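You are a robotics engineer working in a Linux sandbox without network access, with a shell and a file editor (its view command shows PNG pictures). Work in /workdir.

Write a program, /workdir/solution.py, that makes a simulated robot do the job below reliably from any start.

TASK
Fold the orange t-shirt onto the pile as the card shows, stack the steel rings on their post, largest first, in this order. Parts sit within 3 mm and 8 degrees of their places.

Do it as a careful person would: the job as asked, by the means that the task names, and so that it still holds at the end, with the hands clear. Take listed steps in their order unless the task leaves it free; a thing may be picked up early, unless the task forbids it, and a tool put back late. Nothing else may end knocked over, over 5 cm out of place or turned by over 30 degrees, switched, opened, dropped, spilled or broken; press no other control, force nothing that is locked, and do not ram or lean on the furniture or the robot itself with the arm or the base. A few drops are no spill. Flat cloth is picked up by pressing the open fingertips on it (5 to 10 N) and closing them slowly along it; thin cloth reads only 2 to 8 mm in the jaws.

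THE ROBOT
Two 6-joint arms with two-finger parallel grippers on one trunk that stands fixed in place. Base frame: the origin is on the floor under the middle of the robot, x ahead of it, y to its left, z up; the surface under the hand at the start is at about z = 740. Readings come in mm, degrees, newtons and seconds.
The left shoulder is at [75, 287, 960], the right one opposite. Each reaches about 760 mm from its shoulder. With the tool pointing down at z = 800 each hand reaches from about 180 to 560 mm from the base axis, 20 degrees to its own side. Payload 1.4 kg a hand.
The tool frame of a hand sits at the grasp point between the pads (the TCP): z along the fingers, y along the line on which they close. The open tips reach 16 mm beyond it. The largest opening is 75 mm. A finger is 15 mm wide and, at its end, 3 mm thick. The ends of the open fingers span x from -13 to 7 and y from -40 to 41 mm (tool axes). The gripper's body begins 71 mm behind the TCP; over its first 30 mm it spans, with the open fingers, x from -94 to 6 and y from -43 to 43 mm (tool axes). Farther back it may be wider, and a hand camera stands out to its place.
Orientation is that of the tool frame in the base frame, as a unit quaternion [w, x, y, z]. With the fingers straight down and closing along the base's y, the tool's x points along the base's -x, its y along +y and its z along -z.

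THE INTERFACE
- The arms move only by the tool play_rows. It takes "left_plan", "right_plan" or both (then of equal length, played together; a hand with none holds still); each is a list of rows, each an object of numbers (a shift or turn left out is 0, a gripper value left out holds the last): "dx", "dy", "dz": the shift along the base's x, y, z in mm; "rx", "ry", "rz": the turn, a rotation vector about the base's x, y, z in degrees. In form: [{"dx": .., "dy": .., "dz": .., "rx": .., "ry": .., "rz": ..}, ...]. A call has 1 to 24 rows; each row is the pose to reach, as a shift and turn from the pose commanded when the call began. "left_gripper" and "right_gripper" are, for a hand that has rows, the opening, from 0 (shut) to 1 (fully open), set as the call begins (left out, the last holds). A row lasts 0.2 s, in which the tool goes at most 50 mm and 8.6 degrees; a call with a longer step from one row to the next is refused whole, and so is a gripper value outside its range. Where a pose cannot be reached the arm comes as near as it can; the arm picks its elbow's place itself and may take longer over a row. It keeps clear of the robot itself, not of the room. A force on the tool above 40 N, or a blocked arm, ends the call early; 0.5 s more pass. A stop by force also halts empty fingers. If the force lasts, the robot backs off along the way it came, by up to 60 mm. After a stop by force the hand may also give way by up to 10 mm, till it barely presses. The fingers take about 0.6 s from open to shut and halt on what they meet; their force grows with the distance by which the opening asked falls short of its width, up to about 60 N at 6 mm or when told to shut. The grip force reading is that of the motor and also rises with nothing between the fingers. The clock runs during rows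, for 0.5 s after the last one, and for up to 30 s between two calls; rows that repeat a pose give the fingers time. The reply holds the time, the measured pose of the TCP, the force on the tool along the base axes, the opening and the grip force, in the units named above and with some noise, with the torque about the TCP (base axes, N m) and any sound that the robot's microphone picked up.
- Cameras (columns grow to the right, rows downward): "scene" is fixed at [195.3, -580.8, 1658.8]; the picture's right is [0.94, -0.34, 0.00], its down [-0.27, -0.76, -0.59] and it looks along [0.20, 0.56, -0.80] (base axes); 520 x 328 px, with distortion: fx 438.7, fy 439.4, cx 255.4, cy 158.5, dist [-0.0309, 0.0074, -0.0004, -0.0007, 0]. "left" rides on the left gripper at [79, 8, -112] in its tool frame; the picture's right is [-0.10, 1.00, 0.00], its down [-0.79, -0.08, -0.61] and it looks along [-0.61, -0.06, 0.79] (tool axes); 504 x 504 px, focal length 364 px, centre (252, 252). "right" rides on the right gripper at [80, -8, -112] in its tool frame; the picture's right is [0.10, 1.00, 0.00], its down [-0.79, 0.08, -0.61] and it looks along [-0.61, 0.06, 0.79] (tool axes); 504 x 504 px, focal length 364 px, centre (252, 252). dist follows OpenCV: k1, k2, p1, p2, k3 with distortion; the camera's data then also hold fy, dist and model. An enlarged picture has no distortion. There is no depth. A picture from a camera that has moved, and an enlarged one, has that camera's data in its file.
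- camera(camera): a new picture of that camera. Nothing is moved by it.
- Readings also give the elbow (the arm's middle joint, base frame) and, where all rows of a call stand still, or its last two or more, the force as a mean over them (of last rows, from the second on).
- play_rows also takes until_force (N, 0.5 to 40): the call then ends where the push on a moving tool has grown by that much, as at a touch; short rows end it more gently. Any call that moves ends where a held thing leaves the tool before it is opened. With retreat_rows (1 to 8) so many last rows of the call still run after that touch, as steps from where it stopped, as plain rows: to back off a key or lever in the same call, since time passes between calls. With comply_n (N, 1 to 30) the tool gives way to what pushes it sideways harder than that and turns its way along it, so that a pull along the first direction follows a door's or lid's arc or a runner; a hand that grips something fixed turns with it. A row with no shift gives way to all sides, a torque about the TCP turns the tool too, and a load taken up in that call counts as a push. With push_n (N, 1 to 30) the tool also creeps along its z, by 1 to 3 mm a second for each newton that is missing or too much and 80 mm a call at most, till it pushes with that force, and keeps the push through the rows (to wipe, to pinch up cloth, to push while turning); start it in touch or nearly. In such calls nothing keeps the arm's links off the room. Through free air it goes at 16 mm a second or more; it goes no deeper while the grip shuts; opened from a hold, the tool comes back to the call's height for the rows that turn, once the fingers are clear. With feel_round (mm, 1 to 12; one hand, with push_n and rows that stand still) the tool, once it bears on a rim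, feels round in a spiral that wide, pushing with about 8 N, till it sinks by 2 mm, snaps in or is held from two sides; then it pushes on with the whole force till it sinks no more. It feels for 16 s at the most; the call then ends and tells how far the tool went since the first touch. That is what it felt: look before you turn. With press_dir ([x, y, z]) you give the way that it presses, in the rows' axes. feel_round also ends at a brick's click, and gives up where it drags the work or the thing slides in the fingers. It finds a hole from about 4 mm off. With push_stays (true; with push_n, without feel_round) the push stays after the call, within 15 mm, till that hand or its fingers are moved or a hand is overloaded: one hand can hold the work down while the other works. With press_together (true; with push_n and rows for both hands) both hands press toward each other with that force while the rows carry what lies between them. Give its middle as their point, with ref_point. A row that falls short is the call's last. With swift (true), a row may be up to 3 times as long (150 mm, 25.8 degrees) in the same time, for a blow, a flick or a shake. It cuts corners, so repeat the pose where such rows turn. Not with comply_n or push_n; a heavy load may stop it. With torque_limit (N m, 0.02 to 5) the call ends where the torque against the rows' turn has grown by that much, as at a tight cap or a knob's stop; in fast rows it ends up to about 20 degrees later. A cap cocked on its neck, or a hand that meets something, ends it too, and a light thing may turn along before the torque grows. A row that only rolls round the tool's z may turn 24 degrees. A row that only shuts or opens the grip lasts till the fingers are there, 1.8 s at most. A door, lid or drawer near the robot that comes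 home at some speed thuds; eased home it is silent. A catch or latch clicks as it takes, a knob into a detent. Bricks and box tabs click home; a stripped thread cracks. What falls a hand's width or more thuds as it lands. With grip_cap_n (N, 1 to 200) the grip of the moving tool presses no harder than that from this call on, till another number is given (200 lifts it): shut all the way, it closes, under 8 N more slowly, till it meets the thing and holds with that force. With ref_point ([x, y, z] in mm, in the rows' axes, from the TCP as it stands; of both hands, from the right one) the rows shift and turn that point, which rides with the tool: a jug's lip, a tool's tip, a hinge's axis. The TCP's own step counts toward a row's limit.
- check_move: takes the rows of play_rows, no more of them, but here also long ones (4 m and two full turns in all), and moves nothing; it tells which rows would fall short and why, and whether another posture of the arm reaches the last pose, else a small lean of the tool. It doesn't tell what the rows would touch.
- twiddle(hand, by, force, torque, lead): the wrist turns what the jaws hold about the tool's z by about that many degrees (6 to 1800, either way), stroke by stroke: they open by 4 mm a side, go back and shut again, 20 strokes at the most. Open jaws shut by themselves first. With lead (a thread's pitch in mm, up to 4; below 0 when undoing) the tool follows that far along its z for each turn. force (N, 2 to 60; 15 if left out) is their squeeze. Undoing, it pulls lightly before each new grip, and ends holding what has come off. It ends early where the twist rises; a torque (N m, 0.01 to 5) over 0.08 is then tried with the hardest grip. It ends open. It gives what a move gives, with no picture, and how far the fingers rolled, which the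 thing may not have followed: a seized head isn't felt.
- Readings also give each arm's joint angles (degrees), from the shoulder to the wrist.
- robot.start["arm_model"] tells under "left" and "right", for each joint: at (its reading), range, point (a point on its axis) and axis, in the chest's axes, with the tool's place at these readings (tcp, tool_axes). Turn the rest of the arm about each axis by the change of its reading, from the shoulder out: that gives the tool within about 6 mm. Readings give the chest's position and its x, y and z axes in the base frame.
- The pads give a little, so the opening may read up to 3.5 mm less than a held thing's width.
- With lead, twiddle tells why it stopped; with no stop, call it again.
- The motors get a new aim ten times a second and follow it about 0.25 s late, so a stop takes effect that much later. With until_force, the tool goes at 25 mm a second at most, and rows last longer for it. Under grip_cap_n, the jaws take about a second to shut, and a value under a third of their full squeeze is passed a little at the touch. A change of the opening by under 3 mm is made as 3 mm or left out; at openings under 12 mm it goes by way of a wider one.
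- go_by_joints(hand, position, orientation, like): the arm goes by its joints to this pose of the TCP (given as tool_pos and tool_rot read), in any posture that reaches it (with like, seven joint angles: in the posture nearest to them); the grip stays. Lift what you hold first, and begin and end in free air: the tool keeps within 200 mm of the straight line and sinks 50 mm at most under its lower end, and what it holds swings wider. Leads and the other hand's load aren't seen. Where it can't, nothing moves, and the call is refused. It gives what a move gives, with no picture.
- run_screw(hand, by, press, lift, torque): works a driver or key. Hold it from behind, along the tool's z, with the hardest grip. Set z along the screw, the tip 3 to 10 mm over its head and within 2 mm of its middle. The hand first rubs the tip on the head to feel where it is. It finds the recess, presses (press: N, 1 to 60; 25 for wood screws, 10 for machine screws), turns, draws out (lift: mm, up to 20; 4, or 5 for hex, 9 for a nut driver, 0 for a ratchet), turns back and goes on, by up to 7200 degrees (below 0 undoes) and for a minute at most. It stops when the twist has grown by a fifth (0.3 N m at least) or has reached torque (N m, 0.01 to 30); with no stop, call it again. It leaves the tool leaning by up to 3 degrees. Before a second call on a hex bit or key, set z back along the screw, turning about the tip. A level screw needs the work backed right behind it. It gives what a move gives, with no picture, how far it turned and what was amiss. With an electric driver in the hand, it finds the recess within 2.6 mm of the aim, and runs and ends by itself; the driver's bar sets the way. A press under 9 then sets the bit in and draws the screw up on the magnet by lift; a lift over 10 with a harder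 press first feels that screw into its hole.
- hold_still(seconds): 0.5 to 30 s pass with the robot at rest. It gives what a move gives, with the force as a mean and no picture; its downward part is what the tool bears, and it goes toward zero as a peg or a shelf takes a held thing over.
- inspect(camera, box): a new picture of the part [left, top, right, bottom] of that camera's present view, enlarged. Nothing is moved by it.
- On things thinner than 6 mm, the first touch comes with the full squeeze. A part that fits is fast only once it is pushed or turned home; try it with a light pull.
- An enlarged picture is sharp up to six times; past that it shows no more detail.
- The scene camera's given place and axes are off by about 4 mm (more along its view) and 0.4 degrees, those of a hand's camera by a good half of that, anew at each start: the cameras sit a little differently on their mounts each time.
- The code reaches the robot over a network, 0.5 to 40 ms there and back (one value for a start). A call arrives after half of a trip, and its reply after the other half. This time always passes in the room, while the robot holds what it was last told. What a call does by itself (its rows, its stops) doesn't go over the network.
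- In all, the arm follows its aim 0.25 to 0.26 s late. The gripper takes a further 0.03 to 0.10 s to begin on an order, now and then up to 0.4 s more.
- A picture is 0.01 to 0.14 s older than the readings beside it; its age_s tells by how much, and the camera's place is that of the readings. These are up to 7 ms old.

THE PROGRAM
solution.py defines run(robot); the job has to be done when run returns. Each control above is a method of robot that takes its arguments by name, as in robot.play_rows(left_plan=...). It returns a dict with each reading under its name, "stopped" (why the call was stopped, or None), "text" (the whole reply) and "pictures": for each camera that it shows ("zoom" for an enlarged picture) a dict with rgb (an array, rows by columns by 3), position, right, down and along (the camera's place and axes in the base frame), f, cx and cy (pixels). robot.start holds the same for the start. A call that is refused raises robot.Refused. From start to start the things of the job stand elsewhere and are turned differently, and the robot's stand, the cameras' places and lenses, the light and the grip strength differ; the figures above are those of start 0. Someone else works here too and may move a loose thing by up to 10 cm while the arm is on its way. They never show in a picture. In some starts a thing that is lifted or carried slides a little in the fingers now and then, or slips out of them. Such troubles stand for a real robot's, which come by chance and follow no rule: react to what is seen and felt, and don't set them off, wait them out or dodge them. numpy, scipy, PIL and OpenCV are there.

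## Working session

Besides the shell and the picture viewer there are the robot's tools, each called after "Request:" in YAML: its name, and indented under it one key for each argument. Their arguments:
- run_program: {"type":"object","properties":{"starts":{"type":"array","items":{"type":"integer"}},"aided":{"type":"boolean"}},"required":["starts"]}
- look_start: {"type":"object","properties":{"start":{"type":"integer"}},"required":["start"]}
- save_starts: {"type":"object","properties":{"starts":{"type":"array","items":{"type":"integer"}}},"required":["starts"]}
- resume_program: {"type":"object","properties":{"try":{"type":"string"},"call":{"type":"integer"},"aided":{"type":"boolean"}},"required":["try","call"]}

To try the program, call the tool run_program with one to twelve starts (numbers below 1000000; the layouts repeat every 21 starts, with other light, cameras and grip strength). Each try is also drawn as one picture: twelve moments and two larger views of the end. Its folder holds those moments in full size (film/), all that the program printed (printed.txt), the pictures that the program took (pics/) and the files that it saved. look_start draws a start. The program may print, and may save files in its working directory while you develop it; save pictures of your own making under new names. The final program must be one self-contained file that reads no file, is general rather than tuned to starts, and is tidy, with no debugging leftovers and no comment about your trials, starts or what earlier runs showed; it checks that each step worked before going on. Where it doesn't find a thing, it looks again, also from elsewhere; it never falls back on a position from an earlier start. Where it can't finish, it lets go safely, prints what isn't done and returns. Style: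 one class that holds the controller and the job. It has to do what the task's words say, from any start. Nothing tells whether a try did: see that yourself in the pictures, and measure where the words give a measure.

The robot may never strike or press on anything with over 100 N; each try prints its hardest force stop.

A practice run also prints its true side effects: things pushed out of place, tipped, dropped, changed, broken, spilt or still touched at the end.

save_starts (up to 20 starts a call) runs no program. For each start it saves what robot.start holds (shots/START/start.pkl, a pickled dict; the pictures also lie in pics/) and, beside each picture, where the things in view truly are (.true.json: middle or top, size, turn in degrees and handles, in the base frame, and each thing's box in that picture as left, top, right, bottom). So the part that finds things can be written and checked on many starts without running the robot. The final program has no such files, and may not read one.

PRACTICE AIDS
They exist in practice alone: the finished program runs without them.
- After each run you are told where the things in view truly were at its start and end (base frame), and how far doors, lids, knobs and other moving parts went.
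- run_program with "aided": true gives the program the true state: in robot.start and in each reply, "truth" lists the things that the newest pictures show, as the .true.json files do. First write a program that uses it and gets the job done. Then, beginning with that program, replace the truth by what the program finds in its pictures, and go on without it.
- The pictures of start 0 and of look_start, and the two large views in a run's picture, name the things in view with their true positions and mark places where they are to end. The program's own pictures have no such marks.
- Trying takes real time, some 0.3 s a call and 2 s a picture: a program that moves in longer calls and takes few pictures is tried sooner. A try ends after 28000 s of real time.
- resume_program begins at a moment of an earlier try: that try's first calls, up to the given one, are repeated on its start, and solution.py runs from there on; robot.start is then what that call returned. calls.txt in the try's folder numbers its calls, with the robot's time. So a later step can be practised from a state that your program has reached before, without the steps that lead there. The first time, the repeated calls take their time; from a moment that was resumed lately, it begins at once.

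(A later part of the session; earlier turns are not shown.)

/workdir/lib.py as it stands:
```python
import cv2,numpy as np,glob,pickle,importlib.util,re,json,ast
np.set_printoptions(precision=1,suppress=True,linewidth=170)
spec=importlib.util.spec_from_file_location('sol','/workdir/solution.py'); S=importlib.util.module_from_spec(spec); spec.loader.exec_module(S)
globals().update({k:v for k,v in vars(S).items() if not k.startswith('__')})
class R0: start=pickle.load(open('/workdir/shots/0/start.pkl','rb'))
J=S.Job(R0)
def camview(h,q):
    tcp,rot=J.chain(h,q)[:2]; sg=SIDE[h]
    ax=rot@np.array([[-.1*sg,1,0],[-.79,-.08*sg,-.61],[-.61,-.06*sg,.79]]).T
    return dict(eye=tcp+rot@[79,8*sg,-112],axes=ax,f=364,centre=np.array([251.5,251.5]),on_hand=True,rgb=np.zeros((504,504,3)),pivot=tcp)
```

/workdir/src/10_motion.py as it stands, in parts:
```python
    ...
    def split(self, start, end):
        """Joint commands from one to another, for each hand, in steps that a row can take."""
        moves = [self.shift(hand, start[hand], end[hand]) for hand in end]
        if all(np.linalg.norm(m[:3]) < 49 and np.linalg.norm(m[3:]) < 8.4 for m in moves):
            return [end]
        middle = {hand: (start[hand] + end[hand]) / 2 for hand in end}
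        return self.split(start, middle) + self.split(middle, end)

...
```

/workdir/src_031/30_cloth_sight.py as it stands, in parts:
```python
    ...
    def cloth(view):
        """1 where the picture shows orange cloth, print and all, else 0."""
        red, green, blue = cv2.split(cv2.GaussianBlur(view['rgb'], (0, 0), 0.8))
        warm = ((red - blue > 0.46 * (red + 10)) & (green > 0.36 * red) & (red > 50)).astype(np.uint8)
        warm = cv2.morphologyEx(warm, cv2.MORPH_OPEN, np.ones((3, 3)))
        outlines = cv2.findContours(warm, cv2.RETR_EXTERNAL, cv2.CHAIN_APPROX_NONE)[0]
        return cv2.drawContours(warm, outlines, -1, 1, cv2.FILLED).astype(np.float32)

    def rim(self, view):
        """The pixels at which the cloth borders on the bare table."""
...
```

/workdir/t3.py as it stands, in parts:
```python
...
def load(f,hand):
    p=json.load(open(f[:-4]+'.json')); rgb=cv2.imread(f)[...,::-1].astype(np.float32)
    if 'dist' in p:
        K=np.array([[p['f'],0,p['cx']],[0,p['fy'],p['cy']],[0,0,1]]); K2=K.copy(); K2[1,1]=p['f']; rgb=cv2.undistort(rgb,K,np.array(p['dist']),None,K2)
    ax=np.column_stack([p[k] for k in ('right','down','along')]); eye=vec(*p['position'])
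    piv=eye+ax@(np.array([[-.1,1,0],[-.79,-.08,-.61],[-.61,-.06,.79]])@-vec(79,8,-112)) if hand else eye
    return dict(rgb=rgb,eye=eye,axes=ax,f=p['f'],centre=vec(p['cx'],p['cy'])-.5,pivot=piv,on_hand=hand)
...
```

View /workdir/pics/m.png

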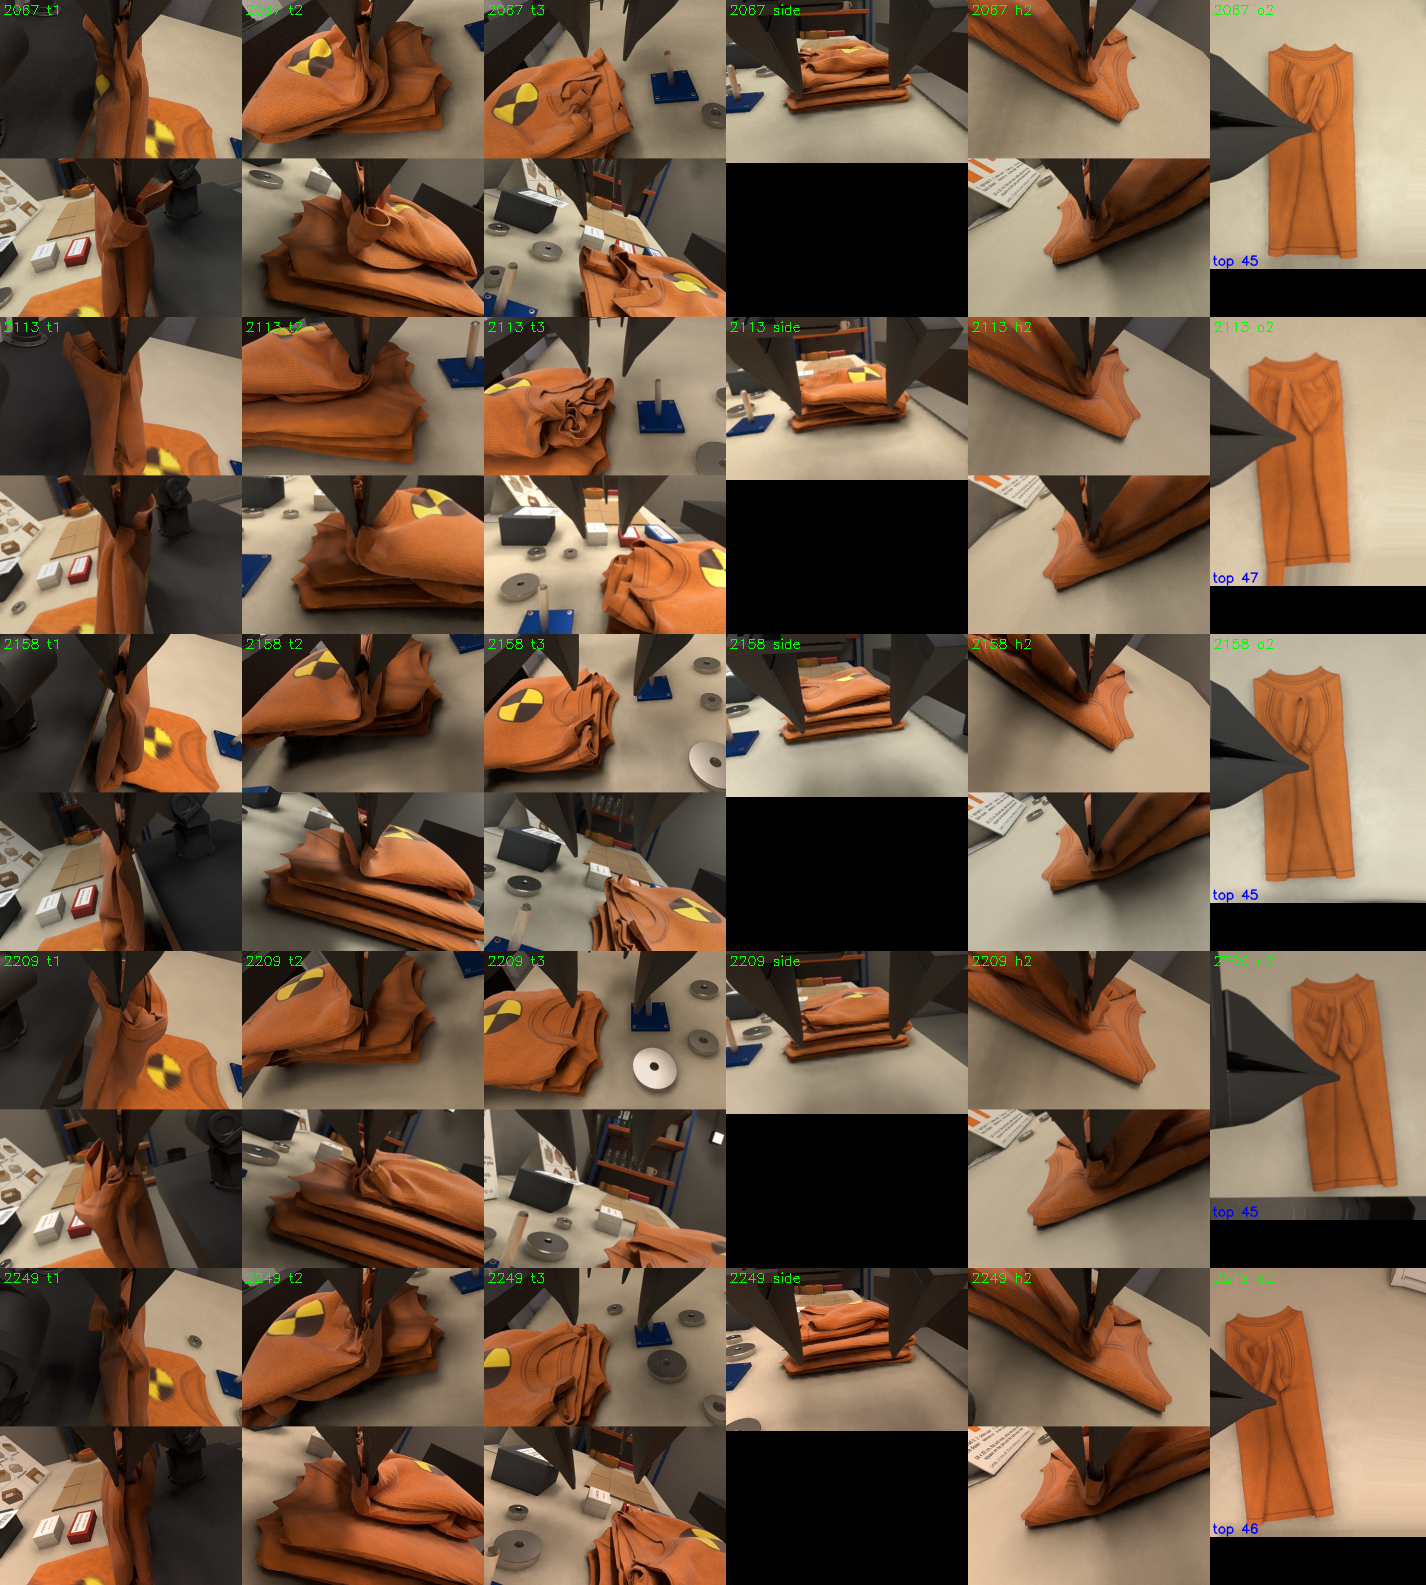

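```bash
cd /workdir && for d in runs/031*; do head -1 $d/log.txt | cut -c1-75; awk '/CHECK turn/{f=1} /lifted/{f=0} f' $d/log.txt | grep -E "STOP|shut" | sed 's/  */ /g; s/t=[0-9.]* rt=[0-9]*//; s/.*STOP/STOP/' | cut -c1-190; done; python3 - <<'E'
from lib import *
v=pickle.load(open(sorted(glob.glob('runs/033_start2089/v*left.pkl'))[-1],'rb')); rgb=v['rgb']; v['rgb']=rgb.astype(np.float32)
im=rgb.copy(); P=J.rim(v); im[P[:,1],P[:,0]]=(0,255,0)
cv2.imwrite('pics/m.png',np.hstack([im,np.dstack([J.cloth(v)*255]*3).astype(np.uint8)])[...,::-1]); print(rgb[30::60,30::110].tolist())
E
```

```text
{'short': 40, 'bite': 42, 'tilt': 10, 'slide': 0.6, 'lean': 0, 'low': 26, '
 corner [-6. 57.4] corner [-32. -79.4] [135] shut  | [325. 258.5 749.9] e[8.1 1.3 2.4] z[ 0.2 -0.5] Fz4.4 o3.7 | [316.4 122.1 747.1] e[ 5.5 -1.9 2.3] z[0.1 0.5] Fz5.3 o4.1
{'short': 28, 'bite': 42, 'tilt': 22, 'slide': 0.6, 'lean': 0, 'low': 26, '
STOP 114 stopped in row 1 (right hand): the force on the tool passed its limit at 40 N (the readings are from after the stop); the commanded pose is now the measured one
STOP 115 stopped in row 2 (left hand): the force on the tool passed its limit at 40 N (the readings are from after the stop); the commanded pose is now the measured one
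 [115] shut  | [311. 261.5 752. ] e[0. 0. 0.] z[ 0.4 -0.5] Fz0.7 o4.2 | [316.8 140.6 757.8] e[0. 0. 0.] z[0.3 0.5] Fz2.8 o3.0
{'short': 40, 'bite': 54, 'tilt': 16, 'slide': 0.6, 'lean': 0, 'low': 26, '
STOP 105 stopped in row 1 (left hand): the force on the tool passed its limit at 40 N (the readings are from after the stop); the commanded pose is now the measured one
 [107] shut  | [345.4 287.5 753.9] e[9.1 1.4 2.2] z[ 0.3 -0.5] Fz6.9 o5.3 | [341.5 172.4 755.5] e[3.1 1.2 3.3] z[0.3 0.5] Fz5.4 o5.5
{'short': 28, 'bite': 54, 'tilt': 10, 'slide': 0.6, 'lean': 0, 'low': 34, '
STOP 113 stopped in row 1 (left hand): the held thing left the tool; the commanded pose is now the measured one
 [114] shut  | [327.1 306.8 746.4] e[7.3 2.5 1.1] z[ 0.1 -0.5] Fz5.1 o3.9 | [332.3 175.9 760.5] e[ 7.6 -0.4 2.4] z[0.2 0.5] Fz5.0 o7.4
{'short': 40, 'bite': 42, 'tilt': 22, 'slide': 0.6, 'lean': 20, 'low': 34, 
STOP 119 stopped in row 1 (right hand): the force on the tool passed its limit at 40 N (the readings are from after the stop); the commanded pose is now the measured one
STOP 120 stopped in row 2 (left hand): the force on the tool passed its limit at 45 N (the readings are from after the stop); the commanded pose is now the measured one
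 [120] shut  | [302.1 282.3 739.7] e[0. 0. 0.] z[ 0.2 -0.5] Fz5.5 o0.0 | [316.2 137.1 749.8] e[0. 0. 0.] z[0.4 0.5] Fz1.8 o3.4
STOP 130 stopped in row 1 (left hand): the force on the tool passed its limit at 40 N (the readings are from after the stop); the commanded pose is now the measured one
STOP 131 stopped in row 1 (left hand): the force on the tool passed its limit at 40 N (the readings are from after the stop); the commanded pose is now the measured one
STOP 132 stopped in row 2 (left hand): the force on the tool passed its limit at 40 N (the readings are from after the stop); the commanded pose is now the measured one
 [132] shut  | [337.3 279.7 740.5] e[0. 0. 0.] z[ 0.3 -0.5] Fz0.8 o1.7
{'short': 28, 'bite': 42, 'tilt': 16, 'slide': 0.6, 'lean': 20, 'low': 34, 
 corner [-2. 60.6] corner [ -3. -44.1] [105] shut  | [308.9 264.7 750.1] e[6. 1.2 2.1] z[ 0.3 -0.4] Fz5.6 o4.4 | [321.5 171.4 754.9] e[4.7 1.2 2.2] z[0.2 0.5] Fz5.5 o0.0
 corner [ 40. -42.1] [118] shut  | [365.9 177.4 755.9] e[ 3. -0.1 3.2] z[0.2 0.5] Fz6.5 o1.5
{'short': 40, 'bite': 54, 'tilt': 10, 'slide': 1.0, 'lean': 20, 'low': 26, 
 [114] shut  | [349.7 246.7 757.2] e[12. -1.2 5. ] z[ 0.3 -0.5] Fz5.8 o5.8 | [365.9 139.5 754.4] e[5.8 3.9 3.4] z[0.1 0.5] Fz3.5 o5.5
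{'short': 28, 'bite': 54, 'tilt': 22, 'slide': 1.0, 'lean': 20, 'low': 26, 
STOP 120 stopped in row 1 (right hand): the force on the tool passed its limit at 40 N (the readings are from after the stop); the commanded pose is now the measured one
 [122] shut  | [366.9 269.8 747.5] e[6.9 3.9 2.3] z[ 0.3 -0.5] Fz4.6 o2.9 | [349.9 153.7 758.2] e[ 2.1 -0.2 2. ] z[0.3 0.5] Fz6.1 o5.0
{'short': 40, 'bite': 42, 'tilt': 16, 'slide': 1.0, 'lean': -15, 'low': 26,
STOP 116 stopped in row 1 (left hand): the force on the tool passed its limit at 40 N (the readings are from after the stop); the commanded pose is now the measured one
 [117] shut  | [346.6 274.6 747.4] e[7.3 0.5 1.4] z[ 0.2 -0.5] Fz4.3 o1.6 | [340.9 163.1 754. ] e[ 3.9 -2.9 1.6] z[0.3 0.5] Fz4.1 o4.7
{'short': 28, 'bite': 42, 'tilt': 10, 'slide': 1.0, 'lean': -15, 'low': 34,
STOP 108 stopped in row 1 (left hand): the force on the tool passed its limit at 40 N (the readings are from after the stop); the commanded pose is now the measured one
STOP 109 stopped in row 2 (left hand): the force on the tool passed its limit at 50 N (the readings are from after the stop); the commanded pose is now the measured one
 [109] shut  | [241.4 262.9 740.9] e[0. 0. 0.] z[ 0.1 -0.5] Fz-0.8 o0.0 | [299. 125.3 755.6] e[0. 0. 0.] z[0.1 0.5] Fz1.4 o3.5
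STOP 120 stopped in row 1 (left hand): the held thing left the tool; the commanded pose is now the measured one
 [121] shut  | [313.5 258.6 741.7] e[10.1 1.3 2.1] z[ 0.2 -0.5] Fz4.5 o8.1
{'short': 40, 'bite': 54, 'tilt': 22, 'slide': 1.0, 'lean': -15, 'low': 34,
 [118] shut  | [385.3 296.5 750. ] e[7.3 1. 2.5] z[ 0.3 -0.5] Fz6.2 o4.0 | [354.8 149.9 747.5] e[ 4.1 -0.3 4.8] z[0.4 0.4] Fz6.0 o6.6
{'short': 28, 'bite': 54, 'tilt': 16, 'slide': 1.0, 'lean': -15, 'low': 34,
STOP 110 stopped in row 1 (right hand): the force on the tool passed its limit at 40 N (the readings are from after the stop); the commanded pose is now the measured one
 [111] shut  | [340.8 293.6 748.9] e[-5.8 0.4 2. ] z[ 0.2 -0.5] Fz6.4 o4.4 | [326.4 177. 756.5] e[-1.5 0. 1.8] z[0.3 0.4] Fz6.4 o7.3
[[[114, 81, 59], [216, 171, 130], [231, 183, 138], [221, 102, 33], [210, 95, 33]], [[110, 84, 59], [216, 169, 129], [238, 116, 43], [155, 70, 30], [206, 94, 34]], [[224, 177, 132], [205, 161, 119], [213, 101, 38], [201, 92, 34], [193, 92, 42]], [[233, 187, 138], [198, 154, 114], [157, 69, 27], [198, 92, 37], [203, 99, 44]], [[25, 47, 85], [203, 158, 116], [112, 47, 15], [197, 95, 46], [226, 179, 131]], [[245, 199, 152], [53, 33, 20], [175, 137, 99], [61, 36, 25], [236, 187, 138]], [[162, 125, 84], [29, 20, 13], [48, 29, 16], [75, 61, 49], [214, 168, 123]], [[218, 172, 126], [74, 60, 49], [59, 47, 38], [82, 67, 53], [137, 103, 72]]]
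```

View /workdir/pics/m.png

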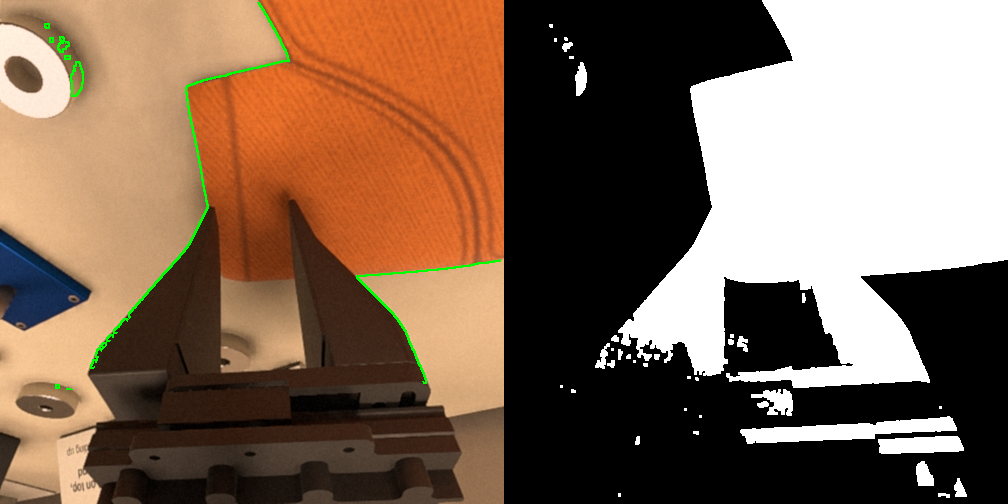

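```bash
cd /workdir && for d in runs/025* runs/026* runs/024* runs/023*; do [ -f $d/log.txt ] || continue; echo "$(basename $d) $(head -1 $d/log.txt | grep -o "'top': ([^)]*)") $(awk '/CHECK turn/{f=1} f' $d/log.txt | grep -c STOP) $(awk '/CHECK turn/{f=1} f' $d/log.txt | grep -E "held|lifted" | head -2 | sed 's/  */ /g; s/\.0//g' | tr '\n' ' ' | cut -c1-260)"; done; grep -n "def take_edge" -A32 src_025/35_fold.py | head -50; cat > t_col.py <<'E'
from lib import *
for d in sorted(glob.glob('runs/03[13]_*')):
    out=[]
    fs=sorted(glob.glob(d+'/v*.pkl')); fs=[f for f in fs if 'left' in f][1:3]+[f for f in fs if 'tleft' in f][:1]+[f for f in fs if 'tright' in f][:1]
    for f in fs:
        v=pickle.load(open(f,'rb')); r,g,b=cv2.split(cv2.GaussianBlur(v['rgb'].astype(np.float32),(0,0),.8)); s=(r-b)/(r+10)
        m=(s>.46)&(g>.36*r)&(r>50); t=(s<.46)&(r>90)
        out.append(f"{np.percentile(s[m],[5,25,75]).round(2).tolist()}".replace('000000','')[:0]+' '.join('%.2f'%x for x in np.percentile(s[m],[5,25,75]))+' t%.2f'%np.median(s[t]))
    print(d[-4:],' | '.join(out))
E
python3 t_col.py
```

```text
025_start1008 'top': (68, -16, 7, 5) 1  held [[72, 64], [68, -65], [0, 5]] [[62, 45, 26], [61, -62, 36], [108, 65, 12], [100, -52, 12], [44, -2, 6]] top 45  lifted [[73, 48, 87], [73, -62, 98], [111, 67, 42], [107, -51, 38], [57, -1, 64]] top 105 
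025_start1030 'top': (66, -26, 7, 4) 1  held [[60, 57], [65, -48], [4, 14]] [[47, 31, 14], [63, -57, 13], [104, 42, 24], [85, -15, 10], [35, 14, 2]] top 42  lifted [[53, 32, 69], [74, -56, 78], [104, 42, 31], [88, -20, 29], [37, 2, 25]] top 94 
025_start1052 'top': (74, -10, 6, 7) 1  corner [ 5. 67.6] corner [ 3. -68.6]STOP 103 stopped in row 1 (right hand): the held thing left the tool; the commanded pose is now the measured one  held [[91, 79], [65, -66], [4, 3]] [[71, 52, 15], [84, -69, 29], [108, 61, 4], [102, -7, 14], [64, 4, 6]] top
025_start1075 'top': (68, -16, 7, 5) 0  held [[71, 68], [70, -52], [3, 11]] [[43, 34, 16], [77, -72, 22], [88, 47, 11], [94, -13, 6], [51, 19, 7]] top 46  lifted [[57, 36, 87], [88, -74, 84], [98, 46, 70], [97, -16, 49], [63, 19, 71]] top 107 
025_start1097 'top': (66, -26, 7, 4) 1  held [[60, 62], [71, -65], [-5, 1]] [[57, 61, 26], [50, -47, 25], [114, 37, 9], [100, -55, 6], [38, -3, 3]] top 51  lifted [[68, 62, 92], [61, -51, 87], [104, 33, 13], [101, -63, 30], [40, -21, 35]] top 99 
025_start1120 'top': (74, -10, 6, 7) 0  held [[86, 93], [48, -41], [0, 9]] [[96, 64, 7], [96, -41, 23], [115, 56, 4], [92, -8, 21], [83, -9, 5]] top 51  lifted [[99, 66, 67], [108, -41, 92], [111, 61, 43], [108, -3, 81], [94, -9, 68]] top 116 
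025_start1142 'top': (68, -16, 7, 5) 0  held [[74, 65], [52, -36], [5, 11]] [[82, 45, 22], [77, -49, 17], [101, 37, 14], [91, -24, 9], [66, 9, 6]] top 41  lifted [[88, 46, 83], [87, -51, 80], [109, 39, 58], [96, -23, 56], [74, 9, 65]] top 97 
025_start1165 'top': (66, -26, 7, 4) 1  held [[88, 87], [107, -109], [4, 11]] [[1, 10, 15], [65, -104, 14], [204, 57, 20], [107, 56, 16], [141, 127, 2]] top 55  lifted [[14, 31, 13], [77, -105, 67], [213, 63, 20], [123, 60, 41], [160, 131, 37]] top 99 
025_start1188 'top': (74, -10, 6, 7) 0  held [[84, 76], [61, -60], [2, 8]] [[87, 51, 29], [25, -44, 41], [110, 52, 6], [85, -20, 13], [47, 12, 5]] top 55  lifted [[96, 55, 93], [79, -42, 107], [116, 65, 55], [106, -15, 39], [66, 31, 38]] top 119 
025_start1211 'top': (68, -16, 7, 5) 2  held [[64, 57], [69, -69], [0, 9]] [[281, -98, 6], [139, -60, 17], [65, 34, 28], [100, -63, 15], [25, 1, 6]] top 53  lifted [[282, -99, 5], [143, -53, 15], [114, 38, 61], [107, -52, 24], [58, 1, 70]] top 90 
025_start1236 'top': (66, -26, 7, 4) 1  held None [[232, 60, 36], [131, -38, 25], [95, 32, 20], [75, -37, 12], [38, 30, 2]] top 63 
025_start1258 'top': (74, -10, 6, 7) 0  held [[81, 73], [62, -53], [1, 7]] [[65, 45, 28], [77, -75, 39], [108, 40, 8], [106, -36, 8], [65, 3, 3]] top 51  lifted [[68, 43, 95], [87, -77, 105], [106, 42, 61], [113, -37, 53], [75, 1, 68]] top 117 
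026_start1260  0 
024_start885  0 
023_start781  0 
141:    def take_edge(self, edge, half, width, tilt, inside, force, steps):
142-        """Takes the cloth's near end by its corners; the near finger of each hand gathers it.
143-
144-        Gives where the hands hold it, along and across, and at what level they have met the table."""
145-        cos, sin = np.cos(np.radians(tilt)), -np.sin(np.radians(tilt))
146-        ends, sides = np.zeros(2), vec(1, -1) * (half - GRIP_IN)
147-
148-        def poses(height):
149-            return self.pair(edge, ends + inside + width / 2 * cos, height + width / 2 * sin, sides, tilt)
150-
151-        for hand, target in poses(95).items():
152-            self.travel({hand: target}, width, give=LEVEL)
153-        self.move(poses(38), pace=20, hold=1, give=LEVEL)
154-        self.settle(HANDS, 4, 1)
155-        ends, sides = np.transpose([self.corner(hand, edge, half, 4) for hand in HANDS])
156-        levels = vec(4, 4)
157-        for last in (False, True):
158-            self.touch_down(poses(levels), force, LEVEL)
159-            tips = np.array([self.pose(hand)[0] for hand in HANDS])
160-            levels = tips[:, 2] - TABLE - width / 2 * sin - 2
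161-            seen = vec(*(self.corner(hand, edge, half, level)[1] for hand, level in zip(HANDS, levels)))
162-            if last or np.abs(seen - self.local(edge, tips)[:, 1]).max() < 8:
163-                break
164-            self.move(poses(levels + 36), pace=12, give=LEVEL)
165-            sides = seen
166-        slide = self.frame(edge)[1] @ vec(cos, 0, -0.6 * sin) * width / 2
167-        if not self.pinch(HANDS, width, slide, force, steps):
168-            return None
169-        return ends + inside + width * cos, sides, levels
170-
171-    def fold_hem(self, hem, half):
172-        """Lifts the hem, which draws the collar within reach, and lays it on the shoulders."""
173-        o = self.o
1512 0.65 0.69 0.72 t0.20 | 0.65 0.69 0.71 t0.19 | 0.52 0.63 0.72 t0.21 | 0.52 0.61 0.70 t0.17
1786 0.68 0.72 0.74 t0.26 | 0.67 0.72 0.74 t0.26 | 0.55 0.64 0.73 t0.26 | 0.52 0.61 0.71 t0.19
1808 0.64 0.69 0.71 t0.17 | 0.64 0.68 0.70 t0.17 | 0.52 0.61 0.71 t0.18 | 0.56 0.62 0.71 t0.24
1831 0.61 0.66 0.71 t0.17 | 0.50 0.58 0.69 t0.19 | 0.50 0.59 0.71 t0.20 | 0.51 0.58 0.70 t0.15
1853 0.62 0.67 0.71 t0.21 | 0.50 0.68 0.71 t0.20 | 0.51 0.60 0.71 t0.21 | 0.55 0.62 0.71 t0.21
1876 0.66 0.70 0.72 t0.21 | 0.65 0.69 0.72 t0.21 | 0.52 0.62 0.72 t0.21 | 0.54 0.64 0.74 t0.22
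1898 0.63 0.68 0.70 t0.16 | 0.63 0.68 0.70 t0.17 | 0.51 0.60 0.71 t0.16 | 0.52 0.62 0.72 t0.18
1922 0.65 0.69 0.72 t0.20 | 0.62 0.67 0.70 t0.19 | 0.53 0.61 0.72 t0.20 | 0.51 0.59 0.69 t0.15
1944 0.63 0.68 0.70 t0.16 | 0.63 0.68 0.70 t0.15 | 0.50 0.59 0.70 t0.16 | 0.54 0.62 0.73 t0.24
1967 0.63 0.68 0.71 t0.19 | 0.62 0.67 0.70 t0.19 | 0.52 0.61 0.71 t0.20 | 0.52 0.58 0.69 t0.17
1992 0.64 0.69 0.72 t0.21 | 0.66 0.70 0.72 t0.20 | 0.53 0.62 0.71 t0.21 | 0.57 0.64 0.72 t0.25
2014 0.65 0.70 0.72 t0.20 | 0.48 0.65 0.71 t0.21 | 0.52 0.61 0.72 t0.22 | 0.54 0.63 0.73 t0.26
2019 0.66 0.70 0.73 t0.23 | 0.66 0.71 0.72 t0.23 | 0.54 0.63 0.74 t0.24 | 0.53 0.60 0.69 t0.15
2043 0.61 0.67 0.70 t0.17 | 0.63 0.68 0.70 t0.17 | 0.52 0.60 0.71 t0.18 | 0.57 0.65 0.74 t0.26
2067 0.65 0.69 0.72 t0.20 | 0.64 0.69 0.71 t0.19 | 0.54 0.62 0.73 t0.21 | 0.57 0.64 0.74 t0.25
2089 0.49 0.73 0.79 t0.40 | 0.50 0.58 0.79 t0.40
2113 0.66 0.70 0.73 t0.22 | 0.49 0.69 0.72 t0.23 | 0.54 0.65 0.74 t0.23 | 0.56 0.64 0.73 t0.23
2136 0.65 0.70 0.72 t0.21 | 0.65 0.70 0.72 t0.21 | 0.55 0.62 0.73 t0.22 | 0.57 0.63 0.71 t0.22
2158 0.63 0.67 0.70 t0.14 | 0.62 0.66 0.69 t0.15 | 0.52 0.60 0.71 t0.15 | 0.58 0.66 0.74 t0.25
2180 0.65 0.69 0.71 t0.19 | 0.63 0.68 0.71 t0.18 | 0.55 0.62 0.73 t0.20 | 0.53 0.61 0.72 t0.20
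2203 0.63 0.68 0.71 t0.17 | 0.60 0.66 0.69 t0.17 | 0.54 0.61 0.72 t0.18 | 0.54 0.61 0.71 t0.18
2209 0.65 0.70 0.72 t0.21 | 0.61 0.66 0.70 t0.21 | 0.56 0.63 0.73 t0.22 | 0.59 0.66 0.74 t0.27
2234 0.66 0.71 0.73 t0.23 | 0.65 0.71 0.73 t0.23 | 0.53 0.62 0.74 t0.24 | 0.55 0.63 0.74 t0.25
2249 0.69 0.73 0.75 t0.28 | 0.68 0.73 0.75 t0.28 | 0.57 0.66 0.76 t0.29 | 0.59 0.66 0.73 t0.28
```

```bash
cd /workdir && for s in 2019 2234 2180; do echo == $s; awk '/^RINGS/{f=1} f' runs/033_start$s/log.txt | grep -E "PICK|picked|STACKED|survey|STOP|UNFIN|RINGS" | sed 's/  */ /g; s/rt=[0-9]* //; s/ z=.*o=/ o=/; s/array//g' | cut -c1-170 | head -42; done
```

```text
== 2019
RINGS 176 230.3
survey (([465.7, -86.7, 748. ]), 86.5914535522461) [(58, [517, -170], 1.19), (31, [462, -244], 1.19), (40, [609, -278], 1.06), (58, [529, -165], 1.24), (31, [473, -239], 
PICK 58.0 [ 529. -165. 746.] right 0 -60
[194] picked ('right', 0) t=268.8 tip=[ 534. -166.2 854.5] err=[-4.2 -1.4 -5.5] [-0.3 1.1 -0.4] o=55.9
[207] STACKED (58.0, 0.0) True t=289.1 tip=[478. -83.3 863.6] err=[-1.2 0.5 3.6] [ 0.2 -0.2 0.3] o=74.0
PICK 49.0 [555. -47. 746.] right 22 20
[215] picked ('right', 22) t=300.1 tip=[556.3 -43.2 854.6] err=[-3.9 -4.3 -5.3] [-0.8 1.1 -0.5] o=46.9
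PICK 49.0 [430. 39.1 746. ] right 0 80
[230] picked ('right', 0) t=323.2 tip=[422.8 37. 855.5] err=[ 1.2 3.3 -4.5] [ 0.3 -0.2 0.3] o=46.9
PICK 49.0 [430. 9.1 746. ] right 0 60
[288] picked ('right', 0) t=407.4 tip=[425.7 6.4 848.6] err=[ 0. 1.3 -11.4] [-0.2 0.5 0.5] o=47.1
survey (([478.8, -83.8, 741.9]), 86.81695556640625) [(31, [460, -242], 1.23), (49, [422, 12], 1.22), (31, [606, -276], 1.1), (31, [472, -239], 1.24)]
PICK 49.0 [422. 12. 746.] right 0 40
[367] picked ('right', 0) t=543.5 tip=[425. 7.9 854.1] err=[-1.3 0.7 -5.9] [-0.2 0.6 0.5] o=48.1
PICK 49.0 [430. 9.1 746. ] right 0 60
[442] picked ('right', 0) t=659.3 tip=[425.3 16.3 855.7] err=[ 3. 0.5 -4.3] [ 0.3 -0.3 -0.1] o=47.1
PICK 49.0 [430. 9.1 746. ] right 0 60
[501] picked ('right', 0) t=742.1 tip=[418.1 3.7 864.7] err=[-2.4 2.3 4.7] [ 0.3 0.5 -0.5] o=46.9
survey (([478.8, -83.8, 741.9]), 86.81695556640625) [(31, [468, -239], 1.24), (49, [434, 23], 1.24), (40, [615, -276], 1.12), (49, [420, 13], 1.26), (31, [478, -238], 1.2
PICK 49.0 [420. 13. 746.] right 52 -60
[574] picked None t=868.9 tip=[303.7 56.2 873.5] err=[ 1.9 2.3 13.5] [ 2. -1. -0.5] o=71.4
survey (([478.8, -83.8, 741.9]), 86.81695556640625) [(49, [425, 18], 1.21), (31, [463, -239], 1.18), (40, [610, -271], 1.08), (31, [470, -239], 1.16)]
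PICK 49.0 [425. 18. 746.] left 30 20
[589] picked ('left', 30) t=902.2 tip=[435.5 11.4 852.6] err=[-2.6 2.4 -7.4] [0.5 0.8 0.1] o=46.9
PICK 49.0 [430. 9.1 746. ] right 0 60
[606] picked ('right', 0) t=930.7 tip=[420.5 12.2 850.6] err=[-0.8 1.8 -9.4] [-0.5 0.6 0.3] o=46.9
PICK 49.0 [430. 9.1 746. ] right 0 60
[687] picked ('right', 0) t=1055.3 tip=[439.1 16.4 845.4] err=[ 5.6 5.6 -14.6] [0.1 0.4 0.2] o=46.9
[734] STACKED (49.0, 12.0) True t=1142.1 tip=[473.6 -82.4 869.1] err=[-4.7 -1.2 9.1] [-0.1 0.4 -0.3] o=74.8
PICK 40.0 [ 610. -271. 746.] right 22 0
PICK 40.0 [ 646. -267. 736.] right 30 0
STOP 743 stopped in row 1 (right hand): the force on the tool passed its limit at 40 N (the readings are from after the stop); the commanded pose is now the measured one
[745] picked None t=1162.3 tip=[ 651.7 -270.9 857.8] err=[ 0.8 -3.3 -2.2] [-0.6 -0.5 -0.2] o=62.2
survey (([478.8, -83.8, 741.9]), 86.81695556640625) [(31, [459, -240], 1.19), (40, [603, -284], 1.07), (31, [474, -239], 1.23)]
PICK 40.0 [ 603. -284. 746.] right 52 -60
[760] picked None t=1202.7 tip=[ 625.6 -276.9 860.1] err=[-0.6 -3.3 0.1] [ 0.5 -0.4 -0.2] o=62.1
survey (([478.8, -83.8, 741.9]), 86.81695556640625) [(31, [467, -236], 1.24), (40, [614, -282], 1.09), (31, [479, -238], 1.23)]
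PICK 40.0 [ 614. -282. 746.] right 52 -60
[777] picked None t=1249.1 tip=[ 633.9 -281.1 859.4] err=[ 0.7 -3. -0.6] [ 0.6 -0.8 -0.6] o=62.5
survey (([478.8, -83.8, 741.9]), 86.81695556640625) [(31, [461, -239], 1.21), (40, [608, -286], 1.06), (31, [472, -239], 1.22)]
PICK 40.0 [ 608. -286. 746.] right 22 0
PICK 40.0 [ 647.7 -286.8 734.3] right 30 0
== 2234
RINGS 177 227.6
survey (([492.4, -85.5, 748. ]), 88.78501892089844) [(40, [505, -270], 1.25), (58, [594, -144], 1.18), (49, [644, 78], 1.14), (31, [580, -263], 1.13), (49, [631, 64], 1.0
PICK 58.0 [ 594. -144. 746.] right 22 0
[196] picked ('right', 22) t=268.0 tip=[ 585.9 -132.2 846.4] err=[ -1.5 -1.2 -13.6] [-0.2 1.1 0.1] o=57.3
PICK 58.0 [430. 26.5 746. ] right 0 80
[213] picked ('right', 0) t=292.8 tip=[424.6 27.9 856.2] err=[ 6.2 2.8 -3.8] [ 0.2 -0.3 -0. ] o=57.5
[263] STACKED (58.0, 0.0) True t=369.5 tip=[487.3 -80.1 858.6] err=[ 3.6 2.3 -1.4] [ 0.2 -0.4 0.2] o=74.3
PICK 49.0 [644. 78. 746.] left 38 20
[269] picked None t=381.0 tip=[ 269.2 -329.5 958.4] err=[-0.8 0.5 -1.6] [-0.3 1. 0.5] o=74.3
survey (([484.3, -80.8, 746.9]), 89.36128234863281) [(40, [502, -267], 1.25), (31, [577, -260], 1.14), (49, [639, 80], 0.84), (49, [631, 65], 1.08), (40, [504, -274], 1.0
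PICK 49.0 [631. 65. 746.] left 38 0
[283] picked ('left', 38) t=415.4 tip=[624.7 76.6 848.5] err=[ -4.1 3.5 -11.5] [0.5 1. 0.1] o=47.6
PICK 49.0 [400. -3.5 746. ] right 0 0
[301] picked ('right', 0) t=439.9 tip=[409.3 21.8 859.6] err=[ 6.9 6.2 -0.4] [ 1. -0.4 -0. ] o=46.9
[346] STACKED (49.0, 12.0) True t=514.1 tip=[492.8 -79.3 866. ] err=[9.2 3.2 6. ] [ 0.8 -2. -0.1] o=75.0
PICK 40.0 [ 502. -267. 746.] right 0 20
[354] picked ('right', 0) t=527.4 tip=[ 504.8 -261.7 856.4] err=[ 5.9 -0.7 -3.6] [ 0.1 -0.3 -0.1] o=38.4
[378] STACKED (40.0, 24.0) True t=568.9 tip=[490.6 -80.6 861.9] err=[6.8 2.2 1.9] [ 0.4 -1.2 0.2] o=75.0
PICK 31.0 [ 577. -260. 746.] right 14 0
[386] picked ('right', 14) t=586.4 tip=[ 578.8 -250.5 865.1] err=[2.3 0.8 5.1] [ 0.1 -0.1 0.2] o=29.9
PICK 31.0 [430. 26.5 746. ] right 0 80
[401] picked ('right', 0) t=609.6 tip=[428.6 34.2 863.7] err=[7.1 5. 3.7] [ 1. -1. -0.1] o=29.4
PICK 31.0 [400. -3.5 746. ] right 0 0
STOP 452 stopped in row 5 (right hand): the held thing left the tool; the commanded pose is now the measured one
[452] picked None t=690.0 tip=[408.8 -1.4 868.8] err=[0. 0. 0.] [0. 0. 0.] o=0.0
survey (([484.3, -80.8, 746.9]), 89.36128234863281) [(31, [495, -24], 1.23), (31, [492, -37], 1.24)]
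PICK 31.0 [492. -37. 746.] right 14 60
[466] picked ('right', 14) t=721.9 tip=[489.5 -4.9 864.1] err=[5.8 4.7 4.1] [ 1.3 -1.5 0.2] o=29.2
PICK 31.0 [430. 26.5 746. ] right 0 80
[482] picked ('right', 0) t=748.1 tip=[430.4 30.6 868.3] err=[3.6 3.7 8.3] [ 1. -1.2 -0.1] o=29.4
PICK 31.0 [400. -3.5 746. ] right 0 0
STOP 548 stopped in row 6 (right hand): the held thing left the tool; the commanded pose is now the measured one
[548] picked None t=863.6 tip=[402.7 -6.2 862.2] err=[0. 0. 0.] [0. 0. 0.] o=0.0
survey (([484.3, -80.8, 746.9]), 89.36128234863281) [(31, [441, -24], 1.15), (31, [440, -14], 1.25)]
PICK 31.0 [440. -14. 746.] right 0 40
[562] picked ('right', 0) t=900.5 tip=[435. 0.3 861.8] err=[5.4 6.9 1.8] [ 1. -0.6 0.3] o=29.2
PICK 31.0 [400. -3.5 746. ] right 0 0
[626] picked ('right', 0) t=1014.0 tip=[402.4 -3.9 856.2] err=[ 2.9 3. -3.8] [ 0.9 0.1 -0.1] o=29.0
PICK 31.0 [400. -3.5 746. ] right 0 0
[696] picked ('right', 0) t=1137.0 tip=[407.2 -0.5 850.7] err=[ 2.2 4.3 -9.3] [0.5 0.4 0.2] o=29.0
[711] STACKED (31.0, 36.0) True t=1161.9 tip=[486.2 -81.5 854.9] err=[ 2.9 0.9 -5.1] [ 0.3 -0.4 -0.1] o=75.0
RINGS DONE 1161.9
== 2180
RINGS 183 283.9
survey (([ 489.8, -130.9, 748. ]), 1.3118529319763184) [(58, [533, -226], 1.23), (31, [591, -145], 1.1), (40, [515, -51], 0.62), (40, [509, -61], 1.21), (58, [526, -332],
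PICK 58.0 [ 533. -226. 746.] right 0 40
[202] picked ('right', 0) t=320.3 tip=[ 523.8 -218.9 856.9] err=[ 3.5 3.6 -3.1] [ 0.5 -0.8 0. ] o=56.4
PICK 58.0 [400. -2.4 746. ] right 0 0
[258] picked ('right', 0) t=398.7 tip=[403.8 -2.4 850.3] err=[ 3.8 -0. -9.7] [ 0.1 -0.1 0. ] o=55.9
PICK 58.0 [400. -2.4 746. ] right 0 0
[317] picked ('right', 0) t=489.8 tip=[405. -0.9 851.8] err=[ 4.2 3.4 -8.2] [ 0.5 -0.5 0.3] o=55.6
survey (([ 485.8, -131.4, 746. ]), 1.3879597187042236) [(58, [404, -14], 1.32), (31, [593, -145], 1.0), (49, [520, -51], 0.76), (40, [508, -61], 1.19), (49, [525, -331], 
PICK 58.0 [404. -14. 746.] right 0 20
[376] picked ('right', 0) t=589.5 tip=[402.7 -1.2 854.4] err=[ 6.4 1.6 -5.6] [ 0.8 -0.4 -0.3] o=57.2
[397] STACKED (58.0, 0.0) True t=620.7 tip=[ 487.7 -129.7 862.5] err=[3.9 1.1 2.5] [ 0.3 -1.2 -0.1] o=74.1
PICK 49.0 [ 525. -331. 746.] right 0 80
[406] picked ('right', 0) t=634.6 tip=[ 516.9 -321.7 853.3] err=[-0.3 0.2 -6.7] [ 0.3 -0. 0.1] o=47.8
[425] STACKED (49.0, 12.0) True t=662.4 tip=[ 484.4 -131.3 854.1] err=[-0.3 -0.8 -5.9] [ 0. -0.3 -0.1] o=74.9
PICK 40.0 [508. -61. 746.] right 0 100
[433] picked ('right', 0) t=675.2 tip=[513.7 -42. 869.5] err=[ 5.6 -0.6 9.5] [ 0.8 -1.2 -0. ] o=39.0
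[475] STACKED (40.0, 24.0) True t=752.4 tip=[ 484.2 -130.9 860.6] err=[-0.1 -0.5 0.6] [-0.1 -0.2 0.3] o=74.9
PICK 31.0 [ 593. -145. 746.] right 22 0
[483] picked ('right', 22) t=763.8 tip=[ 585.5 -141.4 856.6] err=[-0.3 -2.3 -3.4] [ 0.3 -0.3 -0.3] o=29.9
PICK 31.0 [430. -2.4 746. ] right 0 40
[497] picked ('right', 0) t=786.8 tip=[424.4 2.2 858.9] err=[-1. -0.2 -1.1] [0.2 0.1 0.2] o=29.9
[521] STACKED (31.0, 36.0) True t=822.1 tip=[ 485.8 -131. 858.5] err=[ 2.1 -0.5 -1.5] [ 0.1 -0.4 -0. ] o=74.9
RINGS DONE 822.1
```

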